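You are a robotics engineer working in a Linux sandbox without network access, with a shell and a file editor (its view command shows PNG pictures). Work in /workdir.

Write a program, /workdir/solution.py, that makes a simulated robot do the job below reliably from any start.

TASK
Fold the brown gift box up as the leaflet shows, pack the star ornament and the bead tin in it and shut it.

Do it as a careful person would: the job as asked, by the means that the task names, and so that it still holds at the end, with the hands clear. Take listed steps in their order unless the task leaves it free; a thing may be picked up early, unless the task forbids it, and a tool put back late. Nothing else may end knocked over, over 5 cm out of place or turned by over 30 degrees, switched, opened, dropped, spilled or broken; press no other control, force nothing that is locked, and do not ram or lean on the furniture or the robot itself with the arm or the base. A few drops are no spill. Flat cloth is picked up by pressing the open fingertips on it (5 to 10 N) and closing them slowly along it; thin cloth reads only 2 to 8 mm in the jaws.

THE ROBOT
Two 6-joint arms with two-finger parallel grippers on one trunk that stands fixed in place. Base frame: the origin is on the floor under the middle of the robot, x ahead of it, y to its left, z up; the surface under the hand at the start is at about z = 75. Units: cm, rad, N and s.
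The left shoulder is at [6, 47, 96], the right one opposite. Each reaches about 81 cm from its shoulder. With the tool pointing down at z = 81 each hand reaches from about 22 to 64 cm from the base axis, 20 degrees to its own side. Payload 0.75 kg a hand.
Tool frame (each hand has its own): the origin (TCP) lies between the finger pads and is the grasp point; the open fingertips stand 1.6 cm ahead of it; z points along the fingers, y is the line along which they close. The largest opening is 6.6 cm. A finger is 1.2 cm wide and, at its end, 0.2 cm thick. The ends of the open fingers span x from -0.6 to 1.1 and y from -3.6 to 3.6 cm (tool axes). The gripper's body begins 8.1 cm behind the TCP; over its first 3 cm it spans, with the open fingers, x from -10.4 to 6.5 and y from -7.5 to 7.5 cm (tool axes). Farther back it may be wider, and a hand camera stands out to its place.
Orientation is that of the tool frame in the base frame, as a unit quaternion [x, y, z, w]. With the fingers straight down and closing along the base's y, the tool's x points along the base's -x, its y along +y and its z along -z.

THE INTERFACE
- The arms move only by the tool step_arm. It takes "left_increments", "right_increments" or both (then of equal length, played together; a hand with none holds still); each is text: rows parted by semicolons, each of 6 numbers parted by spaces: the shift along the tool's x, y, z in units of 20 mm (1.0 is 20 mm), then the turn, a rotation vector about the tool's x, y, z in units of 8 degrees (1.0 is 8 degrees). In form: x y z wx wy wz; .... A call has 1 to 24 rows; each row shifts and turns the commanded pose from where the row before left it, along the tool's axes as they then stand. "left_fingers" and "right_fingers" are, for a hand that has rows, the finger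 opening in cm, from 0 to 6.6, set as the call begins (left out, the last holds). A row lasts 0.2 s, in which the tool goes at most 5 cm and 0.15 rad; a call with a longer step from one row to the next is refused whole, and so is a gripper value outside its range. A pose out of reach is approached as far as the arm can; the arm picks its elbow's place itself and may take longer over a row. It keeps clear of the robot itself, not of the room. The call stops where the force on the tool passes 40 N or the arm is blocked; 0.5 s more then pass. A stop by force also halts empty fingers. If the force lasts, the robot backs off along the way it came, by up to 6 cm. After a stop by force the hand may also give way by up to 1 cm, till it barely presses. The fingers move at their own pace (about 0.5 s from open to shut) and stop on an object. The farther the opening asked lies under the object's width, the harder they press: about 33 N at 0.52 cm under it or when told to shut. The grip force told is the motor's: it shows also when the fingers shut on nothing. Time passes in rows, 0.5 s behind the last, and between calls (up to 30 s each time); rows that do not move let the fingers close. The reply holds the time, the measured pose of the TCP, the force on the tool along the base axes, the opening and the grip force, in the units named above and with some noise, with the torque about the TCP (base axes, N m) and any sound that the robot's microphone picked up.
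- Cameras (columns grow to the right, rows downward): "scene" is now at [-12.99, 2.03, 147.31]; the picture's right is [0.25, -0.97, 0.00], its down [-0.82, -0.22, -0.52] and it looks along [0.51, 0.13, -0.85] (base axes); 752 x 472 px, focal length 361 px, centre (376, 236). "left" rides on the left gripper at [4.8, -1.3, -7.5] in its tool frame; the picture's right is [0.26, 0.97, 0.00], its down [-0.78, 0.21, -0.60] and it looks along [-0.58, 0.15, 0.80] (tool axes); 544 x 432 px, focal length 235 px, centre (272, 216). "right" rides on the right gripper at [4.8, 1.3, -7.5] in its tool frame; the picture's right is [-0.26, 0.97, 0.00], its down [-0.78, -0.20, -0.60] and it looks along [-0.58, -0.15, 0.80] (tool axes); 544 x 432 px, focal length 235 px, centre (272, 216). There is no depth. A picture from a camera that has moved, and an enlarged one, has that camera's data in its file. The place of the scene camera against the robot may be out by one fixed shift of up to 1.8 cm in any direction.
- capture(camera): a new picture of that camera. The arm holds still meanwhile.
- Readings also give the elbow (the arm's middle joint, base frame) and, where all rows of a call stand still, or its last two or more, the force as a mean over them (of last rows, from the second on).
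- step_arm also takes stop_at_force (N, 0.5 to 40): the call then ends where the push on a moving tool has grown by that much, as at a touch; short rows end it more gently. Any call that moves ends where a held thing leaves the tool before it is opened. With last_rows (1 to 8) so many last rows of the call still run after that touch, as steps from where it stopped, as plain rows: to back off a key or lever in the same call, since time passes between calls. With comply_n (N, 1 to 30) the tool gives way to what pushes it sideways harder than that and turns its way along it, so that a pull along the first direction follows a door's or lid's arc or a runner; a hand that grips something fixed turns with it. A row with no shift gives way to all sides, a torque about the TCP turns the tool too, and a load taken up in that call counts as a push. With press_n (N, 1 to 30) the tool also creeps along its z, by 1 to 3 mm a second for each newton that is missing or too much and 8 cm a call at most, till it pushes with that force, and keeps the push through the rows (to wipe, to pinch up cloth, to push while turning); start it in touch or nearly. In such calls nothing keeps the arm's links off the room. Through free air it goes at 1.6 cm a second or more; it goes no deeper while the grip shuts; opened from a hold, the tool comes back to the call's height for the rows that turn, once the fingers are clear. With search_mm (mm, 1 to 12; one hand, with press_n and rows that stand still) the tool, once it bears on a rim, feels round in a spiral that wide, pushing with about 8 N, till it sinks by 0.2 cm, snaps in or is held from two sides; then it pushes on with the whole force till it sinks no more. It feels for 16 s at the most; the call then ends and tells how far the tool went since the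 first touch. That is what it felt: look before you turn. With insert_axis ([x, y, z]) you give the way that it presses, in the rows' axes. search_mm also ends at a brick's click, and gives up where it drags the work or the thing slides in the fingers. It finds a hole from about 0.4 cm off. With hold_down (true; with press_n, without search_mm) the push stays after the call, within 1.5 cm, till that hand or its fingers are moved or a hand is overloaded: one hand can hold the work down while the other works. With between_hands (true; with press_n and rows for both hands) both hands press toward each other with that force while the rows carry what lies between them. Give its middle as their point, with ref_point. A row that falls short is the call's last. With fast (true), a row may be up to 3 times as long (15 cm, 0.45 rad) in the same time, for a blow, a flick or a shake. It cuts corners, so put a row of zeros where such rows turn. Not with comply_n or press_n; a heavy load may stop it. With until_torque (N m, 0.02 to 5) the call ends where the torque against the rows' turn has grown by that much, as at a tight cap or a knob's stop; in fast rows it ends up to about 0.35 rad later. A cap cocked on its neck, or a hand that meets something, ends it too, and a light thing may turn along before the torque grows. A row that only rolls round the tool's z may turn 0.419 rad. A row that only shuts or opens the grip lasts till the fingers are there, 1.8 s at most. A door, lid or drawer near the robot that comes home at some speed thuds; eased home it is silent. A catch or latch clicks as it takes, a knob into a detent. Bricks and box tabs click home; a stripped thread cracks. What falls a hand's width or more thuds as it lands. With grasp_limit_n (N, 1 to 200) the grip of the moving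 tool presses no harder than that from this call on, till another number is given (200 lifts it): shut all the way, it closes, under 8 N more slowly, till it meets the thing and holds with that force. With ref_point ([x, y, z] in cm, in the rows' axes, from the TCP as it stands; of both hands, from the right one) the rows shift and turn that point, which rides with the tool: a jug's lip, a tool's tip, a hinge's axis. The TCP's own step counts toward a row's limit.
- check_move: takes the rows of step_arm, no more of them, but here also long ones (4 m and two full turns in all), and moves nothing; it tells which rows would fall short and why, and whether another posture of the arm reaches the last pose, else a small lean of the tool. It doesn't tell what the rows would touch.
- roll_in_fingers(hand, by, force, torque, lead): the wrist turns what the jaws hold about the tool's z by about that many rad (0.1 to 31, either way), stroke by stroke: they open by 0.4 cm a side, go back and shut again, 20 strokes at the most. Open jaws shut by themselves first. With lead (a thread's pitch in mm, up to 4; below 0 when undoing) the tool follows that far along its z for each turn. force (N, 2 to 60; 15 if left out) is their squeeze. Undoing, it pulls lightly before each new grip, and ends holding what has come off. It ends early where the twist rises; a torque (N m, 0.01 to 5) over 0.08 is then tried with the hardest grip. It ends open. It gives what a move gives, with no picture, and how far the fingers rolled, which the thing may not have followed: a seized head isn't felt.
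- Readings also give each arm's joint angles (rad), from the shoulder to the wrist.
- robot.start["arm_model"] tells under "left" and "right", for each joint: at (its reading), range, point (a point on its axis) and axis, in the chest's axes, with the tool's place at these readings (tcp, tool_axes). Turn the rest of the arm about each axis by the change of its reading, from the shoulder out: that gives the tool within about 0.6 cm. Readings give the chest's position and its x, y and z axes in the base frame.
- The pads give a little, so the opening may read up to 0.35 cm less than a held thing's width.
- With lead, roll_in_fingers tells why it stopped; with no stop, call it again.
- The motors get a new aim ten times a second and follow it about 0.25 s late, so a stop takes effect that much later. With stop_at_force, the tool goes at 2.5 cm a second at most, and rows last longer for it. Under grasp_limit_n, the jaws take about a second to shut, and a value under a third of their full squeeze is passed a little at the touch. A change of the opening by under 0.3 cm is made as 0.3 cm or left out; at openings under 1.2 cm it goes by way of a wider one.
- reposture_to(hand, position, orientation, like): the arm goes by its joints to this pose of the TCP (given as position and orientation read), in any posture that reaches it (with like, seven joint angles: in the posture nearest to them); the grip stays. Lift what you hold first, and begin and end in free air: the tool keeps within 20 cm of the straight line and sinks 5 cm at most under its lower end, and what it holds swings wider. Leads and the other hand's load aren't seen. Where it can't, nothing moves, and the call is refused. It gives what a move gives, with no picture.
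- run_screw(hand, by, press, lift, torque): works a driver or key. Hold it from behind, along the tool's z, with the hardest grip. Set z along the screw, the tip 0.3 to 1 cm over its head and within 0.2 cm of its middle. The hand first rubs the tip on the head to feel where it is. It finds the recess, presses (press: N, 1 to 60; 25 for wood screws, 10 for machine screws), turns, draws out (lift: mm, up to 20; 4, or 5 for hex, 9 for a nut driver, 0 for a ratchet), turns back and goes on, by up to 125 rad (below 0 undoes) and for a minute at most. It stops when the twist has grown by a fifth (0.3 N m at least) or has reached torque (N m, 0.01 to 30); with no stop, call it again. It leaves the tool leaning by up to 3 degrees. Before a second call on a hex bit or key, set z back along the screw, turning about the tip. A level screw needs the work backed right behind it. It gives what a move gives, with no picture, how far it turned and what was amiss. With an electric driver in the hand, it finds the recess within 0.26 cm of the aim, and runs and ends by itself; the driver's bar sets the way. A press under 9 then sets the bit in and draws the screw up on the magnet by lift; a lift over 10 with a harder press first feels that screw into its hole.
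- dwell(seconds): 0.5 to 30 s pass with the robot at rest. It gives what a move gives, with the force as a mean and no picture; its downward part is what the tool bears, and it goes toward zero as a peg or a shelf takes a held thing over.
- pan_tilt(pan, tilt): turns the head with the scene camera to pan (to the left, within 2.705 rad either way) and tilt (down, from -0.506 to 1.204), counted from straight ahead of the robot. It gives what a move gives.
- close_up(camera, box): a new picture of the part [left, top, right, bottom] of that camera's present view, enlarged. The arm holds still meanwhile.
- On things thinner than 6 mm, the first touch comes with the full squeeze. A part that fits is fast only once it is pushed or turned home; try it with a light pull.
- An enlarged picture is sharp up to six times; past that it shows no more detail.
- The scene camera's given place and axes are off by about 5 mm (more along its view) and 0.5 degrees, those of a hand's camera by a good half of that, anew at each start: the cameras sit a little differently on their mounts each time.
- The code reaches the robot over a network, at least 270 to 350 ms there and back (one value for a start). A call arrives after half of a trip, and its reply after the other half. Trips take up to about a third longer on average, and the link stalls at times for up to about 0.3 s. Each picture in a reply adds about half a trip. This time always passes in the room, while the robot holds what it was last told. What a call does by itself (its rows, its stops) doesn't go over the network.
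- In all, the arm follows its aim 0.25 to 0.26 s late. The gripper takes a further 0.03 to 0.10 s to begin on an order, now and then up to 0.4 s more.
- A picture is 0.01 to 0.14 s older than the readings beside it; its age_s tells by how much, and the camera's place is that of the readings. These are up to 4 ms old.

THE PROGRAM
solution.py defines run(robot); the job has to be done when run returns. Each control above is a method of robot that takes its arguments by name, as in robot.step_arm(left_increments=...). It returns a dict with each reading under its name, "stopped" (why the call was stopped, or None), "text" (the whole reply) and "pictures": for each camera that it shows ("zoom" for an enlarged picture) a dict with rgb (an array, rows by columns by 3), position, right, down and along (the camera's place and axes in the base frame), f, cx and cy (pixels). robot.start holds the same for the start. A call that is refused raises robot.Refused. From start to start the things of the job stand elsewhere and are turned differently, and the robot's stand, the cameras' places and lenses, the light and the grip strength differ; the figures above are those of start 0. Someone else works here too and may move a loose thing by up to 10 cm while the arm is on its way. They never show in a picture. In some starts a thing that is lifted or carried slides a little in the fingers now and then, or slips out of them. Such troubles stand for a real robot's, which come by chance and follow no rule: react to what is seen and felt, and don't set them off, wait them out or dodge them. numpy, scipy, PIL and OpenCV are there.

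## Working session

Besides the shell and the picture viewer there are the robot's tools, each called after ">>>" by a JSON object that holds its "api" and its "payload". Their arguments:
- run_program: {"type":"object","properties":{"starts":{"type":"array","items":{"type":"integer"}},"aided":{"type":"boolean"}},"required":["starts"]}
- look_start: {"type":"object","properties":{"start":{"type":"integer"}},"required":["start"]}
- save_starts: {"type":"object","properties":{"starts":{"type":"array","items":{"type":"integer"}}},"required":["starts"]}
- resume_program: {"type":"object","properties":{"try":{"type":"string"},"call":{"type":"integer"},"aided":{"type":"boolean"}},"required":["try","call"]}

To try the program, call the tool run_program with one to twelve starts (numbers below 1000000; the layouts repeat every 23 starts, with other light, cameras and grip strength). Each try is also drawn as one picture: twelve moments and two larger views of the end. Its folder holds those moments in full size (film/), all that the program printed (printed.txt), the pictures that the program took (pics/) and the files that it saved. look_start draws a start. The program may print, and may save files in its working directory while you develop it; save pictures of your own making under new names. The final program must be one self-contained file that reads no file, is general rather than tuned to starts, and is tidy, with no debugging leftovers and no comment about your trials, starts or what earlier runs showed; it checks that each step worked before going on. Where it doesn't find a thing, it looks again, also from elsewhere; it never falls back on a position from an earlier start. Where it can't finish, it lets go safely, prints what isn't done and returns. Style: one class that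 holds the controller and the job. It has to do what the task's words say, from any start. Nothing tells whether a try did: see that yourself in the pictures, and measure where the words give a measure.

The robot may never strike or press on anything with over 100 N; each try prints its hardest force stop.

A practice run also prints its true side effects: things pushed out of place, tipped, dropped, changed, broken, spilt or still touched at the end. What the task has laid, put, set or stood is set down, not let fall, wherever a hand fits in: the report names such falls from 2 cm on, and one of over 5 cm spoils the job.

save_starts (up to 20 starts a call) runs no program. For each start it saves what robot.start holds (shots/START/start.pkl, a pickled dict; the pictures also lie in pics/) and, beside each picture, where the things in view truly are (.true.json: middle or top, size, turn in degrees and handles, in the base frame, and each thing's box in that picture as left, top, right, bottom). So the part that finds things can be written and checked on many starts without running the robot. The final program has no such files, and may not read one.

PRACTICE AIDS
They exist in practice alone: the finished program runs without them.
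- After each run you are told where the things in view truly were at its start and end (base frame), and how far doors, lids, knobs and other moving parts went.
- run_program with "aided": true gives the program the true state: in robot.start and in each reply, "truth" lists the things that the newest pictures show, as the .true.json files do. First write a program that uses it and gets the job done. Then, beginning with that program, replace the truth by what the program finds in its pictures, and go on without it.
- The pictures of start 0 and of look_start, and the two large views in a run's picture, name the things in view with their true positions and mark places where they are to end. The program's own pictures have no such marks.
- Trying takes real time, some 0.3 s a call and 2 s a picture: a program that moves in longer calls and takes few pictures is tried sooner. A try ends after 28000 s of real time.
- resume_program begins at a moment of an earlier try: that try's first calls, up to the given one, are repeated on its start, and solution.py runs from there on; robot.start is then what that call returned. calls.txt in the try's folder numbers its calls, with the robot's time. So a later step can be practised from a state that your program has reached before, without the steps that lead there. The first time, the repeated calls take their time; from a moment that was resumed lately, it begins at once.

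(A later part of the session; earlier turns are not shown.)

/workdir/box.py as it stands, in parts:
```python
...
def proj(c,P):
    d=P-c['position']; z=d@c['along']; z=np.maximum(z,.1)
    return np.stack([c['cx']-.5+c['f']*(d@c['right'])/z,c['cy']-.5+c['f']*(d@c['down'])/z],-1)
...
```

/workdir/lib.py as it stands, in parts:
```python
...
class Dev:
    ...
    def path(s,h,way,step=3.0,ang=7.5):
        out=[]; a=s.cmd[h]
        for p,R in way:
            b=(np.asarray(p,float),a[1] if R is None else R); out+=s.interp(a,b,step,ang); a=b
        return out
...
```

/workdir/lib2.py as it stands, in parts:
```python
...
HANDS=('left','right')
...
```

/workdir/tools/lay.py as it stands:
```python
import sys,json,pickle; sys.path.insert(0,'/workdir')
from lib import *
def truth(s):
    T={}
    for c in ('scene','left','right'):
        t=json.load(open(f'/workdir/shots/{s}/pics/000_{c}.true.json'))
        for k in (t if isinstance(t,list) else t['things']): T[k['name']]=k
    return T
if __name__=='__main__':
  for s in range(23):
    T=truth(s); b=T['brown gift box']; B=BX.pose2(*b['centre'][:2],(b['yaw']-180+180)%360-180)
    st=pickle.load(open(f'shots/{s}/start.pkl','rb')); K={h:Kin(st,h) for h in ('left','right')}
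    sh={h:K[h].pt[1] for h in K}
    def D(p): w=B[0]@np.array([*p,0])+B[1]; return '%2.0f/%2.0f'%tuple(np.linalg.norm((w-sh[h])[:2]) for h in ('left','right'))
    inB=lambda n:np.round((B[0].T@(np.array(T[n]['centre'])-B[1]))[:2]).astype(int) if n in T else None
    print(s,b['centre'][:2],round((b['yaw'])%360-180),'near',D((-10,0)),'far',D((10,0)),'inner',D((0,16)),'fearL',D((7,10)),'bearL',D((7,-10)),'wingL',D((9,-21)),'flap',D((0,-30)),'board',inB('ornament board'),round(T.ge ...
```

```bash
cd /workdir; cat prim.py dev.py job.py box.py solution.py
```

```text
from lib2 import *
DOWN=frame([0,0,-1],[0,1,0])
PARK={'left':[24,36,106],'right':[24,-36,106]}
# crease: centre point, outward dir, panel length, range along the crease
CREASE={'sideL':((7.65,0),(1,0),5.12,6),'sideR':((-7.65,0),(-1,0),5.12,6),'wingL':((7.18,-22.3),(1,0),4.44,2.5),'wingR':((-7.18,-22.3),(-1,0),4.44,2.5),
        'flap':((0,-28.5),(0,-1),4.17,4),'inner':((0,13.5),(0,1),5.32,1.2)}
class Site:
    def __init__(s,d,name,h,pos,phi,g):
        o,u,s.L,_=CREASE[name]; s.d,s.name,s.h,s.phi,s.g,s.pos=d,name,h,phi,g,pos
        s.span={'side':15.7,'wing':14,'flap':13.6,'inne':14.7}[name[:4]]; s.u=np.array([*u,0.]); s.c=np.cross(s.u,UP); s.o=np.array([*o,0.])+pos*s.c
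        s.x=.9 if s.R(0)[2,0]<-.02 else -.15 if s.R(0)[2,0]>.02 else .38
    def R(s,r): return rot(s.c,r)@rot(s.u,s.phi)@frame([0,0,-1],s.g*s.u)
    def tip(s,y): return [s.x,s.g*y,1.6]
    def at(s,a,z,r,y,F=0): return s.d.at(s.o+a*s.u+z*UP,s.R(r),s.tip(y),(0,0,-F))
    def where(s,y): p=s.d.tipB(s.h,s.tip(y))-s.o; return np.array([p@s.u,p[2]])
    def bent(s,t,r=1.): a=np.radians(t); return s.at(r*np.cos(np.pi-a),.15+r*np.sin(a),t-90,0) if False else s.at(r*np.cos(a),.15+r*np.sin(a),t-90,0)
class Job(Dev):
    def margin(s,h,poses):
        m=9; q0=None
        for w in poses:
            q,slack=s.ik(h,w[0],w[1]); wrist=w[0]-12*w[1][:,2]
            if q0 is not None and np.abs(q-q0).max()>3.3: m=min(m,-1)
            q0=q
            m=min(m,(slack-.5)/8,q[4]-.3,(q-arm.LIMITS[:,0]).min()-.04,(arm.LIMITS[:,1]-q).min()-.04,(wrist[0]-25)/20)
        return m
    def site(s,name,rho,hands=HANDS):
        best=None
        for h in hands:
            for g in (1,-1):
                for pos in np.linspace(-1,1,5)*CREASE[name][3]:
                    for phi in range(-25,26,5):
                        S=Site(s,name,h,pos,phi,g); m=s.margin(h,[S.at(-.5,.3,-3,-3.3),S.at(-.5,.8,rho,-3.3),S.at(0,9,0,0),S.bent(90+rho)])
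                        cost=abs(phi)/20+abs(pos)/12+30*max(0,.1-m)+.3*abs(s.ik(h,*S.at(0,1,0,0)[:2])[0][5])
                        if best is None or cost<best[0]: best=cost,m,S
        S=best[2]; print(name,'site',S.h,S.pos,S.phi,S.g,'margin %.2f'%best[1]); return S
    def travel(s,h,w,z=92,f=None):
        """joint-space transfer above height z"""
        p,R=s.goal(h); way=[]
        if p[2]<z-1:
            for k in (1,.6,.3):
                up=p+UP*(z-p[2])*k
                if s.margin(h,[(up,R)])>0: way.append((up,R)); p=up; break
        qa=s.ik(h,p,R)[0]; top=w[0]+UP*max(0,z-w[0][2])
        if s.margin(h,[(top,w[1])])<0: top=w[0]+UP*max(0,z-w[0][2])*.4
        qb=s.ik(h,top,w[1])[0]; n=int(np.ceil(np.linalg.norm(qb-qa)/.115))+1
        way+=[s.fk(h,qa+(qb-qa)*k/n) for k in range(1,n+1)]+[w]
        s.go(h,*way,f=f,free=True,step=4.4,turn=7.6)
    def park(s,h): s.travel(h,(np.array(PARK[h],float),DOWN))
    def pinch(s,S,rho,press=22,N=15,tilt=-2.4):
        h=S.h; L=S.L; t=np.radians(s.ang.get(S.name,0)); L=S.L*np.cos(t); w=min(6.6,L+1.2); a=-.55
        s.travel(h,S.at(a,3,tilt,-w/2),f=6.6); s.locate(h)
        s.settle(h,S.at(a,1.1,tilt,-w/2),f=w)
        s.go(h,S.at(a,.3,tilt,-w/2),S.at(a,.3,tilt,-w/2,press),step=.5)
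        w2=L+.35; m=(w-w2)/2
        s.go(h,*[S.at(a+m,.3,tilt,-w2/2,press)]*6,*[S.at(a+m,.3+max(r,0)*.004,r,-w2/2,press) for r in np.linspace(tilt,rho,8)[1:]],f=0,grasp_limit_n=N)
        s.rec('rolled',h)
        s.go(h,*[S.at(a+m,.8,rho,-w2/2)]*2,S.at(a,4,0,-3.3),f=6.6,free=True); s.rec('rest',h)
    def gather(s,S):
        h=S.h; s.locate(h); t=np.radians(s.ang[S.name]); ex=S.L*np.cos(t); ez=S.L*np.sin(t); w=ex+1.2
        s.settle(h,S.at(ex+.7,ez+.8,-2,w/2),f=w)
        s.go(h,S.at(ex+.7,.1,-2,w/2,3),S.at(ex+.7,.1,-2,w/2,3),step=.7)
        s.go(h,S.at(ex/2,.2,0,0,3),f=ex)
        s.grip(h,0,3,grasp_limit_n=200); top=S.L-ez+.1
        s.go(h,*[S.at(a*S.L/5.12,z*top,0,0) for z,a in ((.2,3),(.4,2.8),(.6,2.3),(.75,1.5),(.85,.5),(.9,0))],step=.5); s.rec('gathered',h)
        return S.where(0)[1]
    def crush(s,S,r,t1=135,t2=178):
        h=S.h
        s.go(h,*[S.bent(x,r) for x in np.linspace(90,t1,7)]); s.rec('bent',h)
        w=2.2; k=.0058*S.span/15.7
        def P(t,rho):
            a=np.radians(t); F=k*(.47*t+3)/r*100
            return S.at(r*np.cos(a)+.15*np.sin(a),.15+r*np.sin(a)-.15*np.cos(a),rho,w/2,F)
        s.go(h,P(t1+8,t1-90),f=w,step=9,turn=9); s.rec('opened',h)
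        s.go(h,*[P(t,rho) for t,rho in zip(np.linspace(t1+8,155,4),np.linspace(t1-90,15,4))]); s.rec('over',h)
        s.go(h,*[P(t,rho) for t,rho in zip(np.linspace(155,t2,4),np.linspace(15,0,4))]); s.rec('flat',h)
        s.go(h,*[S.at(r*np.cos(a)+.3,.5+r*np.sin(a),0,w/2) for a in np.radians([160,140,120])],S.at(1.5,6.5,0,w/2),free=True); s.rec('rest',h)
from prim import *
import os
class Count:
    def __init__(s,r,n=0): s._r=r; s.n=n; s.start=r.start; s.Refused=r.Refused
    def __getattr__(s,k):
        f=getattr(s._r,k)
        def g(**a): s.n+=1; return f(**a)
        return g
def begin(cls,robot,ck=None):
    d=cls(Count(robot))
    if ck:
        st=pickle.load(open(ck,'rb')); d.r.n=st.pop('calls'); d.__dict__.update(st)
    else:
        for k in HANDS: d.calib(k,robot.start['pictures'][k])
        d.angles(); d.setbox()
    return d
def ckpt(d,name):
    st={k:v for k,v in d.__dict__.items() if k not in ('r','log')}; st['last']={k:v for k,v in d.last.items() if k!='pictures'}; st['calls']=d.r.n
    pickle.dump(st,open(f'ck_{name}.pkl','wb')); print('CKPT',name,'call',d.r.n,'t',d.last['time_s'])
from dev import *
class J(Job):
    def carry(s,h,x,y,yaw,lift=.3):
        p,R=s.goal(h); A,a=s.B; N,n=BX.pose2(x,y,yaw); Q=N@A.T
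        s.go(h,(p+UP*lift,R),(Q@(p-a)+n+UP*lift,Q@R),(Q@(p-a)+n,Q@R),step=1.5,turn=4); s.B=N,n
    def pinch(s,S,rho,press=20,tilt=-2.2,a=-.5):
        h=S.h; t=np.radians(s.ang.get(S.name,0)); L=S.L*np.cos(t); w=min(6.6,L+.5-a); a=L+.5-w
        s.travel(h,S.at(a,3+S.L*np.sin(t),tilt,-w/2),f=6.6); s.locate(h)
        s.settle(h,S.at(a,1.1+S.L*np.sin(t),tilt,-w/2),f=w)
        s.go(h,S.at(a,.3,tilt,-w/2),S.at(a,.3,tilt,-w/2,press),step=.5)
        w2=w-.55; P=lambda r,F=press:S.at(a,.3+max(r,0)*.004,r,-w2/2,F)
        s.go(h,*[P(r) for r in np.r_[np.linspace(tilt,2,9),np.linspace(3,22,9),np.linspace(22,rho,6)[1:]]],f=0,grasp_limit_n=8 if t<.04 else 11); s.rec('rolled',h)
        w=min(6.6,max(s.opening(h)+.7,w)); s.go(h,S.at(a,.6,rho,-w/2),S.at(a,1.5,rho-8,-w/2),S.at(a,4,0,-w/2),f=w,free=True); s.rec('rest',h)
    def fold(s,name,hands,top,n,pose):
        for k in range(5):
            S=s.site(name,45,hands); h=S.h
            s.pinch(S,40)
            if s.ang[name]>13: break
        r=s.gather(S)-.15; print('r',r)
        if pose: s.carry(h,*pose)
        for k in range(n): s.go(h,*[S.bent(x,r) for x in np.r_[np.linspace(90,top,6),np.linspace(top,90,6)]])
        s.rec('bent',h)
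        if pose: s.carry(h,*pose)
        s.go(h,S.at(.5,r,0,0),S.at(.6,8,0,0),f=3,free=True); s.rec('rest',h)
    def ear(s,name,h,e1,r=3.5,press=12,tilt=6):
        gx=1 if name[-1]=='L' else -1; gy=1 if name[0]=='f' else -1
        side=np.radians(s.ang['side'+name[-1]]); H=np.array([gx*(7.65+4*np.cos(side)),gy*7.82,0]); U=np.array([0,gy,0.]); V=np.array([-gx,0,0.])
        E=lambda e:H+r*(U*np.cos(np.radians(e))+V*np.sin(np.radians(e)))
        A=E(s.ang[name]-16); T=E(e1); c=unit(T-A); P=A+6.6*c; w=max(1.2,np.linalg.norm(P-T)+.5)
        best=None
        for g in (1,-1):
            R=rot(np.cross(UP,c),tilt)@frame([0,0,-1],g*c)
            pose=lambda z,o,F=0,R=R,g=g:s.at(P+UP*z,R,[.38,g*o/2,1.6],(0,0,-F))
            m=s.margin(h,[pose(.3,6.6),pose(7,6.6),pose(.3,w)]); q=s.ik(h,*pose(.3,6.6)[:2])[0]
            if best is None or min(m,.2)-.05*abs(q[5])>best[0]: best=min(m,.2)-.05*abs(q[5]),pose,m
        pose=best[1]; print(name,'A',A,'P',P,'w',w,'margin',best[2])
        s.travel(h,pose(7,6.6),f=6.6,z=86); s.locate(h)
        s.settle(h,pose(1.2,6.6)); s.go(h,pose(.3,6.6),pose(.3,6.6,press),step=.6); s.rec('down',h)
        s.go(h,pose(.3,6.6,press),pose(.3,w,press),f=w,step=1,wait=1); s.rec('shut',h)
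        s.go(h,pose(.3,6.6,press),f=6.6,step=1.5)
        s.go(h,pose(.6,6.6),pose(7,6.6),free=True); s.rec('rest',h)
import numpy as np, cv2
from kin import rodr
from scipy.spatial.transform import Rotation as Rot
T=0.3
def _panels():
    P={}
    def add(n,parent,pt,axis,poly,bound):
        P[n]=dict(parent=parent,pt=np.array([*pt,T/2]),axis=np.array([*axis,0.]),poly=np.array(poly,float),bound=bound)
    # bound = indices of edges that are creases
    add('base',None,(0,0),(1,0),[(7.65,-8.15),(7.65,8.15),(-7.65,8.15),(-7.65,-8.15)],(0,1,2,3))
    add('front','base',(0,8.15),(1,0),[(-7.65,8.15),(7.65,8.15),(7.8,8.6),(7.8,13.26),(-7.8,13.26),(-7.8,8.6)],(0,3))
    add('top','front',(0,13.26),(1,0),[(-7.35,13.26),(7.35,13.26),(7.35,13.94),(-7.35,13.94)],(0,2))
    add('inner','top',(0,13.94),(1,0),[(-7.35,13.94),(7.35,13.94),(7.1,18.82),(5.85,18.82),(5.7,19.12),(2.55,19.12),(2.4,18.82),(-2.4,18.82),(-2.55,19.12),(-5.7,19.12),(-5.85,18.82),(-7.1,18.82)],(0,))
    add('back','base',(0,-8.15),(-1,0),[(7.65,-8.15),(-7.65,-8.15),(-7.65,-13.26),(7.65,-13.26)],(0,2))
    add('lid','back',(0,-13.26),(-1,0),[(7.25,-13.26),(-7.25,-13.26),(-7.25,-28.5),(7.25,-28.5)],(0,1,2,3))
    add('flap','lid',(0,-28.5),(-1,0),[(6.8,-28.5),(-6.8,-28.5),(-5.6,-32.67),(5.6,-32.67)],(0,))
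    for k,g in (('L',1),('R',-1)):
        m=lambda L:[(g*x,y) for x,y in L]
        add('side'+k,'base',(g*7.65,0),(0,-g),m([(7.65,7.83),(7.65,-7.83),(12.77,-7.83),(12.77,7.83)]),(0,1,3))
        add('fear'+k,'side'+k,(g*10,7.82),(1,0),m([(7.93,7.82),(12.55,7.82),(12.55,11.9),(11.5,13.83),(7.93,13.83)]),(0,))
        add('bear'+k,'side'+k,(g*10,-7.82),(-1,0),m([(7.93,-7.82),(12.55,-7.82),(12.55,-11.6),(11.55,-13.52),(7.93,-13.52)]),(0,))
        add('wing'+k,'lid',(g*7.18,-20),(0,-g),m([(7.18,-27.8),(7.18,-13.8),(8.2,-13.96),(9.35,-14.95),(10.55,-16.5),(11.62,-18.45),(11.62,-26.07)]),(0,))
    for p in P.values():
        a=p['poly']; b=np.roll(a,-1,0); p['sgn']=np.sign(np.sum(a[:,0]*b[:,1]-a[:,1]*b[:,0]))
    return P
PANELS=_panels()
SLOTS=[np.array([(g*2.35,7.33),(g*6.0,7.33),(g*6.0,7.79),(g*2.35,7.79)]) for g in (1,-1)]
def frames(pose,ang):
    """pose (R,t) of B; returns panel->(R,t) taking flat coords to world"""
    F={}
    for n,p in PANELS.items():
        if p['parent'] is None: F[n]=pose; continue
        R,t=F[p['parent']]; Q=rodr(p['axis'],np.radians(ang.get(n,0.)))
        F[n]=(R@Q,t+R@(p['pt']-Q@p['pt']))
    return F
def pose2(x,y,yaw,z=75.): return rodr([0,0,1],np.radians(yaw)),np.array([x,y,z],float)
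def _samples(step=.35):
    S={}
    for n,p in PANELS.items():
        rows=[]
        loops=[(p['poly'],p['sgn'],p['bound'])]
        if n=='base': loops+=[(s,-np.sign(s[0,0]),()) for s in SLOTS]
        for a,sg,bound in loops:
            for i in range(len(a)):
                if i in bound: continue
                u,v=a[i],a[(i+1)%len(a)]; L=np.linalg.norm(v-u); d=(v-u)/L; k=max(1,int(L/step))
                for f in (np.arange(k)+.5)/k: rows.append([*(u+(v-u)*f),*d,sg*d[1],-sg*d[0]])
        S[n]=np.array(rows).reshape(-1,6)
    return S
SAMPLES=_samples()
def proj(c,P):
    d=P-c['position']; z=d@c['along']; z=np.maximum(z,.1)
    return np.stack([c['cx']-.5+c['f']*(d@c['right'])/z,c['cy']-.5+c['f']*(d@c['down'])/z],-1)
def inpoly(poly,q):
    a=poly[:,None,:]; b=np.roll(poly,-1,0)[:,None,:]
    cr=((a[...,1]>q[:,1])!=(b[...,1]>q[:,1]))&(q[:,0]<(b[...,0]-a[...,0])*(q[:,1]-a[...,1])/(b[...,1]-a[...,1]+1e-12)+a[...,0])
    return cr.sum(0)%2==1
def hits(F,eye,P,skip=None):
    """for rays eye->P: (hidden before P, card behind P)"""
    hid=np.zeros(len(P),bool); beh=hid.copy()
    for n,(R,t) in F.items():
        if n==skip: continue
        e=(eye-t)@R; q=(P-t)@R; z=T if e[2]>0 else 0.
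        dz=q[:,2]-e[2]; s=(z-e[2])/np.where(np.abs(dz)<1e-9,1e-9,dz)
        ins=inpoly(PANELS[n]['poly'],(e+(q-e)*s[:,None])[:,:2])&(s>0)
        gap=(s-1)*np.linalg.norm(q-e,axis=1)
        hid|=ins&(gap<-.1); beh|=ins&(gap>.1)
    return hid,beh
def edge_points(F,c,names=None):
    """visible outline points of each panel's camera-facing face: name-> (local pts, local dirs, local normals, dark(edge face visible), card behind)"""
    out={}
    eye=c['position']
    for n in names or PANELS:
        S=SAMPLES[n]
        if not len(S): continue
        R,t=F[n]; e=(eye-t)@R
        L=np.c_[S[:,:2],np.full(len(S),T if e[2]>T/2 else 0.)]; W=L@R.T+t
        hid,beh=hits(F,eye,W,n)
        v=e-L; v/=np.linalg.norm(v,axis=1)[:,None]
        dark=(v[:,:2]*S[:,4:6]).sum(1)
        ok=~hid&((W-eye)@c['along']>2)&(np.abs(v[:,2])>.08)
        z=np.zeros(ok.sum())
        out[n]=(L[ok],np.c_[S[ok,2:4],z],np.c_[S[ok,4:6],z],dark[ok],beh[ok])
    return out
def moved(c,x,about):
    Q=Rot.from_rotvec(np.radians(x[3:6])).as_matrix(); d=dict(c)
    d['position']=about+x[:3]+Q@(c['position']-about)
    for k in ('right','down','along'): d[k]=Q@c[k]
    return d
def samp(im,uv): return cv2.remap(im,uv[...,0].astype('f'),uv[...,1].astype('f'),cv2.INTER_LINEAR,borderMode=cv2.BORDER_REPLICATE)
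def prep(c):
    if 'log' not in c:
        im=cv2.GaussianBlur(c['rgb'].astype('f'),(0,0),.7); c['log']=np.log(im+8)
        c['card']=((im[...,0]>im[...,1]*1.04)&(im[...,0]>im[...,2]*1.2)&(im[...,0]>45)).astype('f')
    return c
def match(F,c,reach,names=None):
    """-> list of (name, local pts, image normal, measured uv, weight)"""
    H,Wd=c['rgb'].shape[:2]; out=[]
    offs=np.arange(-reach-2,reach+2.01,.5)
    for n,(L,D,N,dark,beh) in edge_points(F,c,names).items():
        if not len(L): continue
        R,t=F[n]; uv=proj(c,L@R.T+t); d=proj(c,(L+.05*D)@R.T+t)-uv; o=proj(c,(L+.05*N)@R.T+t)-uv
        nn=np.c_[d[:,1],-d[:,0]]; nn/=np.linalg.norm(nn,axis=1)[:,None]+1e-12; nn*=np.sign((nn*o).sum(1))[:,None]
        ok=(uv[:,0]>3)&(uv[:,1]>3)&(uv[:,0]<Wd-4)&(uv[:,1]<H-4)
        if not ok.any(): continue
        L,uv,nn=L[ok],uv[ok],nn[ok]
        G=uv[:,None]+nn[:,None]*offs[None,:,None]
        pr=samp(c['log'],G)[...,0]; cd=samp(c['card'],G)
        if 'mask' in c: cd=cd*(samp(c['mask'],G)<.01)
        pr=np.exp(pr)
        g=(pr[:,2:-6]-pr[:,6:-2])/pr[:,:-8]*cd[:,:-8]; oo=offs[4:-4]
        k=np.argmax(g*(1-.3*np.abs(oo)/reach),1); i=np.arange(len(k)); kk=np.clip(k,1,len(oo)-2)
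        a,b,e=g[i,kk-1],g[i,kk],g[i,kk+1]; sub=np.clip(.5*(a-e)/np.minimum(a-2*b+e,-1e-6),-1,1)
        good=(g[i,k]>.15)&(k==kk)
        out.append((n,L[good],nn[good],(uv+nn*(oo[kk]+.5*sub)[:,None])[good],len(L)))
    return out
def draw(F,c,scale=1):
    im=cv2.resize(c['rgb'],None,fx=scale,fy=scale).copy()
    for n,(L,*_) in edge_points(F,c).items():
        R,t=F[n]
        for u in (proj(c,L@R.T+t)+.5)*scale-.5:
            if np.abs(u).max()<5000: cv2.circle(im,(int(round(u[0])),int(round(u[1]))),1,(255,0,255),-1)
    return im
from scipy.optimize import least_squares
def fit_cam(F,c,about,x0=None,sig=(.6,.6,.6,3,3,3),reaches=(30,20,12,8,5,3,3)):
    prep(c); x0=np.zeros(6) if x0 is None else np.array(x0,float); x=x0.copy(); sig=np.array(sig)
    for reach in reaches:
        M=match(F,moved(c,x,about),reach)
        W=np.vstack([L@F[n][0].T+F[n][1] for n,L,*_ in M]); N=np.vstack([m[2] for m in M]); U=np.vstack([m[3] for m in M])
        res=lambda x:((proj(moved(c,x,about),W)-U)*N).sum(1)
        for it in range(3):
            r=res(x); J=np.stack([(res(x+1e-3*e)-r)/1e-3 for e in np.eye(6)],1)
            w=1/(1+(r/max(.6,reach/4))**2)/ 4
            Hs=J.T@(J*w[:,None])+np.diag(1/sig**2)
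            x=x-np.linalg.solve(Hs,J.T@(w*r)+(x-x0)/sig**2)
    r=res(x)
    return x,dict(n=len(r),tot=sum(m[4] for m in M),inl=int((np.abs(r)<1).sum()),med=round(float(np.median(np.abs(r))),2),sd=np.round(np.sqrt(np.diag(np.linalg.inv(Hs))),2))
import sys; sys.path.insert(0,'/workdir')
from job import *
def run(robot):
    d=begin(J,robot)
    d.park('left')
    d.travel('right',d.at([0,-8,10],DOWN,[0,0,0])); d.locate('right')
    d.travel('right',d.at([0,-12,8],rot([0,0,1],70)@rot([1,0,0],20)@DOWN,[0,0,0])); d.locate('right')
    d.fold('sideL',['right'],135,3,(37,-7,-5))
    d.fold('sideR',['right'],135,3,(37,-7,-5))
    ckpt(d,'sides')
    for name in ('bearR','bearL'):
        for e1 in (90,135,145): d.ear(name,'right',e1)
    ckpt(d,'bears')
```

View /workdir/start0/pics/000_scene.png

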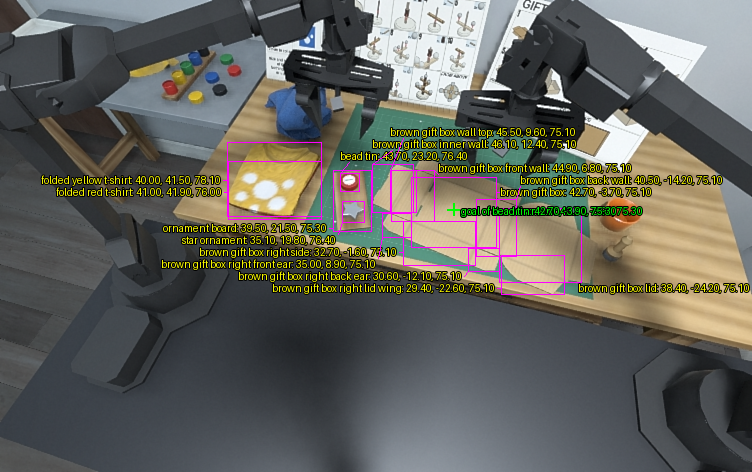

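```bash
cd /workdir; ls runs runs/031_start0 pics start0 start0/*; python tools/lay.py; cat shots/0/pics/*scene*.true.json | head -150
```

```text
pics:

runs:
003_start0
004_start0
005_start0
006_start0
007_start0
008_start0
009_start0
010_start0
011_start0
012_start0
013_start0
014_start0
015_start0
015_start124
015_start249
016_start0
016_start20
017_start0
018_start0
019_start0
020_start0
021_start0
022_start0
023_start0
024_start0
025_start0
026_start0
027_start0
028_start0
029_start0
030_start0
031_start0

runs/031_start0:
calls.txt
ck_sides.pkl
film
film.png
moves.pkl
pics
printed.txt
r01.pkl
r01.png
r02.pkl
r02.png
r03.pkl
r03.png
r04.pkl
r04.png
r05.pkl
r05.png
r06.pkl
r06.png
r07.pkl
r07.png
r08.pkl
r08.png
r09.pkl
r09.png
r10.pkl
r10.png
r11.pkl
r11.png
r12.pkl
r12.png
r13.pkl
r13.png
r14.pkl
r14.png
r15.pkl
r15.png
r16.pkl
r16.png
r17.pkl
r17.png
r18.pkl
r18.png
r19.pkl
r19.png
solution.py

start0:
pics

start0/pics:
000_left.json
000_left.png
000_right.json
000_right.png
000_scene.json
000_scene.png
0 [42.7, -3.7] -12 near 56/53 far 70/62 inner 53/71 fearL 62/69 bearL 75/52 wingL 84/46 flap 86/34 board [-8 24] 124 star [-12  21] tin [-5 27] dab None []
1 [50.9, -16.5] 4 near 73/46 far 83/63 inner 65/64 fearL 74/66 bearL 90/57 wingL 100/56 flap 105/47 board [-2 27] 87 star [-7 27] tin [ 2 27] dab None []
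2 [44.9, -12.9] 10 near 68/43 far 76/61 inner 57/62 fearL 66/63 bearL 83/54 wingL 94/54 flap 100/44 board [ 0 26] 82 star [-5 27] tin [ 5 25] dab None []
3 [41.7, -22.1] 33 near 79/34 far 77/54 inner 62/47 fearL 67/52 bearL 87/51 wingL 98/56 flap 108/52 board None 0 star [13 26] tin [21 23] dab [-20 -26] []
4 [43.4, -6.1] -14 near 58/51 far 73/61 inner 56/70 fearL 65/68 bearL 77/51 wingL 86/45 flap 88/32 board [-7 24] 103 star [-12  23] tin [-3 25] dab None []
5 [45.4, -0.1] -8 near 54/57 far 69/67 inner 52/75 fearL 61/73 bearL 73/58 wingL 83/52 flap 84/39 board [-9 29] 103 star [-14  28] tin [-5 30] dab None []
6 [48.7, -2.9] 13 near 62/53 far 71/70 inner 52/71 fearL 61/73 bearL 78/63 wingL 88/62 flap 93/52 board [ 7 27] 79 star [ 2 28] tin [11 26] dab None []
7 [46.9, 4.2] -34 near 49/65 far 69/67 inner 58/81 fearL 65/76 bearL 69/57 wingL 75/47 flap 72/36 board None 0 star [-26  12] tin [-18  17] dab None []
8 [48.7, -3.2] -1 near 60/55 far 73/68 inner 55/74 fearL 64/73 bearL 78/60 wingL 88/56 flap 91/44 board [-8 26] 92 star [-13  26] tin [-4 27] dab None []
9 [42.7, -0.6] -21 near 52/57 far 69/63 inner 54/75 fearL 62/71 bearL 71/53 wingL 80/44 flap 80/32 board None 0 star [-14  22] tin [-5 25] dab None []
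10 [46.0, -7.4] 14 near 64/48 far 72/65 inner 53/66 fearL 62/68 bearL 79/58 wingL 90/58 flap 96/48 board [11 25] 78 star [ 6 26] tin [15 24] dab None []
11 [44.2, -23.8] 22 near 80/35 far 82/55 inner 65/50 fearL 72/54 bearL 91/51 wingL 103/55 flap 110/50 board None 0 star [11 26] tin [19 21] dab [-18 -31] []
12 [42.5, 2.9] -29 near 48/61 far 67/64 inner 54/78 fearL 61/73 bearL 68/53 wingL 75/44 flap 74/32 board None 0 star [-15  23] tin [-7 28] dab None []
13 [48.4, -24.7] 46 near 87/39 far 81/57 inner 68/45 fearL 72/53 bearL 92/58 wingL 102/65 flap 113/64 board [15 29] 59 star [19 26] tin [11 31] dab [-28 -14] [array([-22, -22])]
14 [42.9, -14.9] 30 near 73/39 far 73/59 inner 56/54 fearL 63/58 bearL 82/55 wingL 94/58 flap 102/52 board [17 18] 60 star [13 20] tin [21 16] dab None []
15 [48.1, -17.0] 12 near 74/43 far 81/61 inner 62/60 fearL 71/62 bearL 89/55 wingL 99/56 flap 105/48 board None 0 star [ 4 26] tin [13 24] dab None []
16 [50.5, -13.9] 2 near 70/48 far 81/64 inner 63/66 fearL 72/67 bearL 88/57 wingL 98/56 flap 102/46 board [ 0 28] 82 star [-5 29] tin [ 5 28] dab None []
17 [42.8, -9.6] 29 near 68/43 far 69/62 inner 52/59 fearL 59/62 bearL 78/58 wingL 89/60 flap 97/53 board [20 23] 60 star [16 25] tin [24 20] dab None []
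18 [44.8, -3.0] -21 near 55/56 far 72/63 inner 57/74 fearL 65/71 bearL 75/53 wingL 83/45 flap 83/32 board None 0 star [-10  25] tin [-1 29] dab None []
19 [45.6, 3.5] 12 near 54/57 far 64/72 inner 46/75 fearL 55/76 bearL 71/64 wingL 82/62 flap 86/50 board [ 4 25] 73 star [ 0 27] tin [ 9 24] dab None []
20 [45.8, -7.6] 0 near 62/49 far 74/64 inner 55/68 fearL 65/68 bearL 80/55 wingL 90/52 flap 93/41 board [ 2 27] 85 star [-3 27] tin [ 7 26] dab None []
21 [44.9, -3.4] 18 near 61/50 far 68/67 inner 49/68 fearL 57/70 bearL 76/61 wingL 86/60 flap 92/50 board [11 24] 73 star [ 6 26] tin [15 23] dab None []
22 [43.1, -4.7] 35 near 64/47 far 65/66 inner 48/62 fearL 54/66 bearL 74/62 wingL 85/64 flap 94/57 board [19 20] 40 star [16 24] tin [22 16] dab None []
{"time_s": 0.0, "things": [{"name": "brown gift box", "centre": [42.7, -3.7, 75.1], "size": [15.3, 16.3, 0.3], "yaw": 168.0, "tilt": 0, "foot_top_z": [75.0, 75.3], "box": [411, 177, 496, 247]}, {"name": "star ornament", "centre": [35.1, 19.8, 76.4], "size": [5.5, 5.2, 1.7], "yaw": -58.0, "tilt": 0, "foot_top_z": [75.6, 77.3], "box": [342, 201, 364, 222]}, {"name": "brown gift box inside", "top": [42.7, -3.9, 75.3], "size": [12.6, 12.6], "yaw": 168.0}, {"name": "bead tin", "centre": [43.7, 23.2, 76.4], "size": [4.8, 4.8, 1.7], "yaw": -68.0, "tilt": 0, "foot_top_z": [75.6, 77.3], "box": [340, 173, 359, 191]}, {"name": "brown gift box right back ear", "centre": [30.6, -12.1, 75.1], "handles": [[30.5, -14.3, 75.1]], "moves": "turns", "axis": [-0.98, 0.21, 0.0], "pivot": [31.1, -9.3, 75.1], "now": 0.0, "shut_open": [90.0, 0.0], "box": [468, 248, 499, 271]}, {"name": "ornament board", "centre": [39.5, 21.5, 75.3], "size": [8.0, 18.0, 0.6], "yaw": -68.0, "tilt": 0, "foot_top_z": [75.0, 75.6], "box": [333, 170, 371, 231]}, {"name":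 "brown gift box right side", "centre": [32.7, -1.6, 75.1], "moves": "turns", "axis": [0.21, 0.98, 0.0], "pivot": [35.3, -2.2, 75.1], "now": -0.0, "shut_open": [90.0, 0.0], "box": [403, 221, 475, 265]}, {"name": "brown gift box right front ear", "centre": [35.0, 8.9, 75.1], "handles": [[35.9, 11.0, 75.1]], "moves": "turns", "axis": [0.98, -0.21, 0.0], "pivot": [34.3, 6.0, 75.1], "now": -0.0, "shut_open": [90.0, 0.0], "box": [382, 213, 411, 237]}, {"name": "brown gift box back wall", "centre": [40.5, -14.2, 75.1], "moves": "turns", "axis": [-0.98, 0.21, 0.0], "pivot": [41.1, -11.7, 75.1], "now": -0.0, "shut_open": [90.0, 0.0], "box": [476, 199, 516, 256]}, {"name": "brown gift box inner wall", "centre": [46.1, 12.4, 75.1], "handles": [[46.5, 14.0, 75.1]], "moves": "turns", "axis": [0.98, -0.21, 0.0], "pivot": [45.6, 9.9, 75.1], "now": 0.0, "shut_open": [90.0, 0.0], "box": [372, 164, 413, 212]}, {"name": "brown gift box right lid wing", "centre": [29.4, -22.6, 75.1], "handles": [[27.7, -23.5, 75.1]], "moves": "turns", "axis": [0.21, 0.98, 0.0], "pivot": [31.4, -22.7, 75.1], "now": 0.0, "shut_open": [90.0, 0.0], "box": [501, 255, 564, 294]}, {"name": "brown gift box wall top", "centre": [45.5, 9.6, 75.1], "moves": "turns", "axis": [0.98, -0.21, 0.0], "pivot": [45.5, 9.2, 75.1], "now": -0.0, "shut_open": [90.0, 0.0], "box": [390, 170, 416, 212]}, {"name": "brown gift box front wall", "centre": [44.9, 6.8, 75.1], "moves": "turns", "axis": [0.98, -0.21, 0.0], "pivot": [44.4, 4.3, 75.1], "now": -0.0, "shut_open": [90.0, 0.0], "box": [391, 170, 434, 221]}, {"name": "folded yellow t-shirt", "centre": [40.0, 41.5, 78.1], "size": [18.9, 22.9, 2.1], "yaw": -89.0, "tilt": 0, "foot_top_z": [77.1, 79.2], "box": [227, 142, 321, 216]}, {"name": "brown gift box lid", "centre": [38.4, -24.2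, 75.1], "moves": "turns", "axis": [-0.98, 0.21, 0.0], "pivot": [40.0, -16.7, 75.1], "now": 0.0, "shut_open": [90.0, 0.0], "box": [499, 208, 581, 282]}, {"name": "folded red t-shirt", "centre": [41.0, 41.9, 76.0], "size": [18.9, 22.9, 2.1], "yaw": -91.0, "tilt": 0, "foot_top_z": [74.8, 77.2], "box": [228, 161, 321, 219]}]}
```

```bash
cd /workdir; cat runs/026_start0/solution.py; cut -c1-220 runs/026_start0/printed.txt | head -50; cat runs/025_start0/solution.py;  cut -c1-220 runs/025_start0/printed.txt | head -40; cat tools/mock.py tools/out.sh
```

```text
import sys; sys.path.insert(0,'/workdir')
from dev import *
class J(Job):
    def carry(s,h,x,y,yaw,lift=.3):
        p,R=s.goal(h); A,a=s.B; N,n=BX.pose2(x,y,yaw); Q=N@A.T
        s.go(h,(p+UP*lift,R),(Q@(p-a)+n+UP*lift,Q@R),(Q@(p-a)+n,Q@R),step=1.5,turn=4); s.B=N,n
    def overfold(s,S,r,F=28,lim=200):
        h=S.h
        s.go(h,*[S.bent(x,r) for x in np.linspace(90,133,7)]); s.rec('bent',h)
        for t,f in ((145,.5),(155,.75),(167,1),(175,1.2)):
            a=np.radians(t); s.go(h,S.at(r*np.cos(a)-.2,.15+r*np.sin(a),43,0,F*f),f=0,grasp_limit_n=lim,wait=1); s.rec('over %d'%t,h); print('    ',S.where(0),s.force(h))
        s.go(h,S.bent(133,r),*[S.bent(x,r) for x in np.linspace(133,90,5)],f=0,grasp_limit_n=200); s.rec('back',h)
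def run(robot):
    d=begin(J,robot,'/workdir/runs/025_start0/ck_sideL.pkl'); h='right'
    S=Site(d,'sideL',h,6,5,-1); r=3.4
    for t,hold,rep in ((125,0,1),(125,0,3),(125,10,1),(125,30,1),(125,30,1),(135,0,1),(135,20,1)):
        for k in range(rep):
            d.go(h,*[S.bent(x,r) for x in np.linspace(90,t,6)])
            if hold: d.r.dwell(seconds=hold)
            if k==rep-1: d.rec('bent %d %d %d'%(t,hold,rep),h)
            d.go(h,*[S.bent(x,r) for x in np.linspace(t,90,6)])
        d.go(h,S.at(1.3,r,0,0),f=5,wait=2); d.rec('     rest',h)
        d.go(h,S.bent(90,r),f=0,wait=2)
    d.go(h,S.at(1.3,r,0,0),f=5,wait=2); d.rec('     rest',h); d.r.dwell(seconds=30); d.rec('     later',h)
bent 125 0 1 box [36.7, -4.7, 75.4] 180.0 1 {'sideL': 123.1} op 0.2 33.3 miss [-0.07  0.3   0.42]
     rest box [36.7, -4.7, 75.2] 180.0 0 {'sideL': 64.6} op 4.99 0.1 miss [0.01 0.04 0.02]
bent 125 0 3 box [36.8, -4.5, 75.3] -180.0 1 {'sideL': 123.6} op 0.2 32.7 miss [0.01 0.58 0.58]
     rest box [36.8, -4.6, 75.1] 180.0 0 {'sideL': 71.4} op 5.03 0.1 miss [0.09 0.01 0.13]
bent 125 10 1 box [36.3, -4.5, 75.3] -180.0 1 {'sideL': 123.3} op 0.2 32.5 miss [-0.14  0.28  0.27]
     rest box [36.1, -4.4, 75.2] 180.0 0 {'sideL': 72.5} op 5.03 0.0 miss [-0.18  0.15  0.06]
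bent 125 30 1 box [35.5, -4.3, 75.3] -180.0 1 {'sideL': 122.9} op 0.2 33.2 miss [-0.19  0.3   0.4 ]
     rest box [35.3, -4.2, 75.2] 180.0 0 {'sideL': 72.5} op 4.99 0.0 miss [-0.06  0.07  0.12]
bent 125 30 1 box [34.8, -4.1, 75.2] -180.0 0 {'sideL': 124.0} op 0.2 32.7 miss [-0.15  0.32  0.44]
     rest box [34.6, -4.0, 75.2] 180.0 0 {'sideL': 73.2} op 5.03 0.1 miss [-0.05  0.13  0.07]
bent 135 0 1 box [34.3, -3.9, 75.3] 180.0 1 {'sideL': 133.2} op 0.2 33.3 miss [-0.23  0.49  0.35]
     rest box [34.2, -4.1, 75.2] 180.0 0 {'sideL': 76.3} op 4.99 0.0 miss [-0.15  0.09  0.07]
bent 135 20 1 box [33.7, -4.3, 75.1] 180.0 0 {'sideL': 134.7} op 0.2 32.4 miss [-0.4   0.45  0.36]
     rest box [33.6, -4.6, 75.2] -180.0 0 {'sideL': 80.1} op 5.03 0.1 miss [-0.02  0.17  0.14]
     rest box [33.4, -4.8, 75.2] 179.0 0 {'sideL': 80.1} op 5.03 0.0 miss [ 0.   -0.02  0.13]
     later box [33.4, -4.8, 75.2] 179.0 0 {'sideL': 80.1} op 5.03 0.0 miss [ 0.   -0.02  0.13]
import sys; sys.path.insert(0,'/workdir')
from dev import *
class J(Job):
    def carry(s,h,x,y,yaw,lift=.3):
        p,R=s.goal(h); A,a=s.B; N,n=BX.pose2(x,y,yaw); Q=N@A.T
        s.go(h,(p+UP*lift,R),(Q@(p-a)+n+UP*lift,Q@R),(Q@(p-a)+n,Q@R),step=1.5,turn=4); s.B=N,n
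    def overfold(s,S,r,F=28,lim=200):
        h=S.h
        s.go(h,*[S.bent(x,r) for x in np.linspace(90,133,7)]); s.rec('bent',h)
        for t,f in ((145,.5),(155,.75),(167,1),(175,1.2)):
            a=np.radians(t); s.go(h,S.at(r*np.cos(a)-.2,.15+r*np.sin(a),43,0,F*f),f=0,grasp_limit_n=lim,wait=1); s.rec('over %d'%t,h); print('    ',S.where(0),s.force(h))
        s.go(h,S.bent(133,r),*[S.bent(x,r) for x in np.linspace(133,90,5)],f=0,grasp_limit_n=200); s.rec('back',h)
def run(robot):
    d=begin(J,robot)
    d.park('left')
    d.travel('right',d.at([0,-8,10],DOWN,[0,0,0])); d.locate('right')
    d.travel('right',d.at([0,-12,8],rot([0,0,1],70)@rot([1,0,0],20)@DOWN,[0,0,0])); d.locate('right')
    for name,lim in (('sideL',200),('sideR',14)):
        S=d.site(name,45,['right']); h=S.h
        for k in range(3):
            d.pinch(S,42)
            if d.ang[name]>14: break
        r=d.gather(S)
        if d.ang[name]<60: d.grip(h,6.6); continue
        print('r',r); d.carry(h,37,-5,0); d.rec('carried',h)
        ckpt(d,name)
        d.overfold(S,r-.15,lim=lim)
        d.carry(h,37,-5,0)
        d.grip(h,2.5); d.go(h,S.at(0,8,0,0),free=True); d.rec('rest',h)
    ckpt(d,'sides')
 box [42.7, -3.7, 75.1] 168.0 0 {}
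sideL site right 6.0 5 -1 margin 0.14
rolled box [42.7, -4.2, 75.1] 166.0 0 {'sideL': 4.4} op 1.83 0.1 miss [-1.15 -0.88 -1.57]
rest box [41.8, -4.2, 75.1] 167.0 0 {'sideL': 4.7} op 6.55 0.0 miss [ 0.09 -0.11  0.24]
rolled box [41.6, -4.4, 75.1] 165.0 0 {'sideL': 45.9} op 4.76 12.3 miss [-0.22 -0.53 -0.48]
rest box [41.0, -4.4, 75.1] 165.0 0 {'sideL': 18.8} op 6.59 0.1 miss [-0.14 -0.19  0.03]
gathered box [41.4, -4.3, 75.2] 164.0 0 {'sideL': 89.3} op 0.2 32.6 miss [0.3  0.12 0.35]
r 3.5556431302050413
carried box [36.9, -4.9, 75.2] 180.0 0 {'sideL': 89.5} op 0.2 33.3 miss [0.2  0.17 0.37]
CKPT sideL call 34 t 68.5
bent box [36.7, -4.8, 75.2] -180.0 0 {'sideL': 131.5} op 0.2 33.4 miss [-0.07  0.4   0.25]
over 145 box [36.6, -4.9, 75.1] -180.0 0 {'bearL': -1.5, 'sideL': 135.8, 'fearL': -1.5} op 0.2 33.4 miss [0.5  0.13 0.49]
     [-2.39  2.59] [ 4.4  2.  12.1]
over 155 box [36.5, -5.0, 75.1] -180.0 0 {'bearL': -5.6, 'sideL': 139.1, 'fearL': -5.4} op 0.23 33.3 miss [0.68 0.18 0.87]
     [-2.5   2.46] [ 6.1  2.9 18.4]
over 167 box [36.5, -5.0, 75.1] -180.0 0 {'bearL': -12.5, 'sideL': 142.8, 'fearL': -12.4} op 0.31 32.9 miss [0.81 0.26 1.32]
     [-2.7   2.24] [ 4.1  0.7 28. ]
TEXT ['stops so far: 1, the hardest at 40 N', 'stopped in row 2 (right hand): the force on the tool passed its limit at 40 N (the readings are from after the stop); the commanded pose is now the measured one']
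over 175 box [36.5, -5.0, 75.1] -180.0 0 {'bearL': -6.2, 'sideL': 136.4, 'fearL': -6.1} op 0.2 32.8 miss [-0.  0.  0.]
     [-2.43  2.56] [ 1.5 -0.6  5.4]
TEXT ['stops so far: 1, the hardest at 40 N']
back box [36.2, -5.0, 75.2] -180.0 0 {'bearL': -4.4, 'sideL': 90.4, 'fearL': -4.2} op 0.2 33.4 miss [-0.21  0.14  0.02]
TEXT ['stops so far: 1, the hardest at 40 N']
TEXT ['stops so far: 1, the hardest at 40 N']
TEXT ['stops so far: 1, the hardest at 40 N']
rest box [36.6, -4.9, 75.1] -180.0 0 {'bearL': -4.4, 'sideL': 82.6, 'fearL': -4.2} op 2.5 0.2 miss [-0.36 -0.02 -0.56]
sideR site right 0.0 0 1 margin 0.02
TEXT ['stops so far: 1, the hardest at 40 N']
TEXT ['stops so far: 1, the hardest at 40 N']
TEXT ['stops so far: 1, the hardest at 40 N']
TEXT ['stops so far: 1, the hardest at 40 N']
TEXT ['stops so far: 1, the hardest at 40 N']
TEXT ['stops so far: 1, the hardest at 40 N']
TEXT ['stops so far: 2, the hardest at 40 N', 'stopped in row 13 (right hand): the force on the tool passed its limit at 40 N (the readings are from after the stop); the commanded pose is now the measured one']
rolled box [36.9, -4.8, 75.1] 180.0 0 {'sideR': 14.1, 'sideL': 82.3, 'fearL': -4.1, 'bearL': -4.4} op 5.69 0.0 miss [ 0. -0.  0.]
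TEXT ['stops so far: 2, the hardest at 40 N']
rest box [37.2, -4.8, 75.1] 180.0 0 {'sideR': 14.1, 'sideL': 82.3, 'fearL': -4.1, 'bearL': -4.4} op 6.55 0.0 miss [ 0.3  -0.05  0.2 ]
TEXT ['stops so far: 2, the hardest at 40 N']
TEXT ['stops so far: 2, the hardest at 40 N']
TEXT ['stops so far: 2, the hardest at 40 N']
"""kinematic dry run: python tools/mock.py start"""
import sys,os,pickle,json,runpy; sys.path.insert(0,'/workdir')
import numpy as np
from scipy.spatial.transform import Rotation as Rot
from tools.lay import truth
class Robot:
    class Refused(Exception): pass
    def __init__(s,n):
        s.start=pickle.load(open(f'/workdir/shots/{n}/start.pkl','rb')); s.T=list(truth(n).values()); s.start['truth']=s.T
        s.now={k:v for k,v in s.start.items() if k!='pictures'}; s.now['text']='time_s'; s.t=0
    def step_arm(s,**a):
        for h in ('left','right'):
            if h+'_increments' in a:
                p=np.array(s.now[h+'_position']); R=Rot.from_quat(s.now[h+'_orientation']); rows=a[h+'_increments'].split(';'); assert len(rows)<=24
                for r in rows:
                    v=np.array(r.split(),float); assert np.linalg.norm(v[:3])<2.5 and np.linalg.norm(v[3:])*8<8.59
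                    p=p+R.apply(2*v[:3]); R=R*Rot.from_rotvec(np.radians(8*v[3:]))
                s.now[h+'_position']=p.tolist(); s.now[h+'_orientation']=R.as_quat().tolist()
                if h+'_fingers' in a: assert 0<=a[h+'_fingers']<=6.6; s.now[h+'_opening']=a[h+'_fingers']
        s.t+=len(rows)*.2+.85; return dict(s.now)
    def capture(s,camera): s.t+=.5; return dict(s.now,pictures={camera:s.start['pictures'][camera]})
    def dwell(s,seconds): s.t+=seconds; return dict(s.now)
if __name__=='__main__':
    import lib2; os.makedirs('/tmp/mock',exist_ok=True); os.chdir('/tmp/mock')
    lib2.Dev.locate=lambda s,*a,**k:None
    def rec(s,tag,h): s.ang.update({k:(14 if tag=="rest" else 90) for k in lib2.BX.PANELS})
    lib2.Dev.rec=rec
    for n in sys.argv[1:]:
        r=Robot(int(n)); runpy.run_path('/workdir/solution.py')['run'](r); print('time',r.t)
#!/bin/bash
R=$(ls -d /workdir/runs/* | tail -1); echo $R; cut -c1-${1:-220} $R/printed.txt
```

View /workdir/runs/031_start0/film.png

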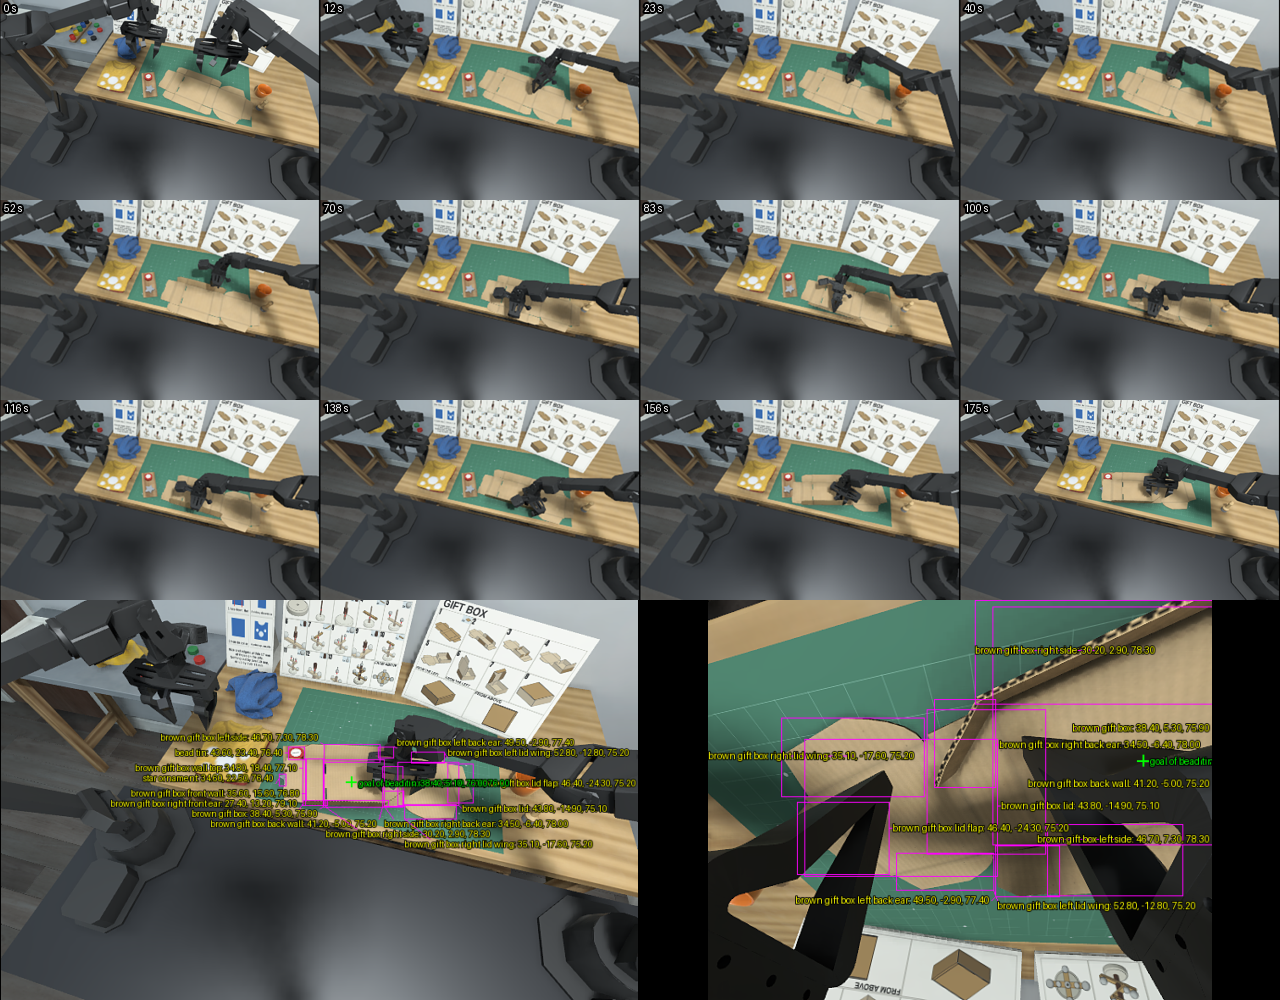

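```bash
cd /workdir
cat > /tmp/h.py <<'E'
import sys; sys.path.insert(0,'/workdir')
from lib2 import *
ims=[]
for n in (0,3,5,8):
    st=pickle.load(open(f'shots/{n}/start.pkl','rb')); c=st['pictures']['scene']
    for h in HANDS:
        p=np.array(st[h+'_position']); R=Rot.from_quat(st[h+'_orientation']).as_matrix()
        im=cv2.resize(np.clip(255*(c['rgb']/255.)**.6,0,255).astype('u1'),None,fx=3,fy=3,interpolation=cv2.INTER_CUBIC)
        P=np.array([(0,0,1.6),(0,7.5,-8.1),(0,-7.5,-8.1),(6.5,0,-8.1),(-10.4,0,-8.1),(-10.4,0,-11.1),(0,0,-20),(0,0,-8.1)])
        u=(BX.proj(c,P@R.T+p)+.5)*3
        for k,x in enumerate(u): cv2.circle(im,tuple(int(v) for v in x),3,(255,0,0),-1); cv2.putText(im,str(k),tuple(int(v) for v in x),0,.6,(255,255,0),1)
        x,y=u[-1].astype(int); im=np.pad(im,((300,300),(300,300),(0,0))); ims.append(im[y+300-200:y+300+200,x+300-200:x+300+200])
cv2.imwrite('m.png',np.vstack([np.hstack(ims[:4]),np.hstack(ims[4:])])[...,::-1])
E
python /tmp/h.py
```

```text
(no output)
```

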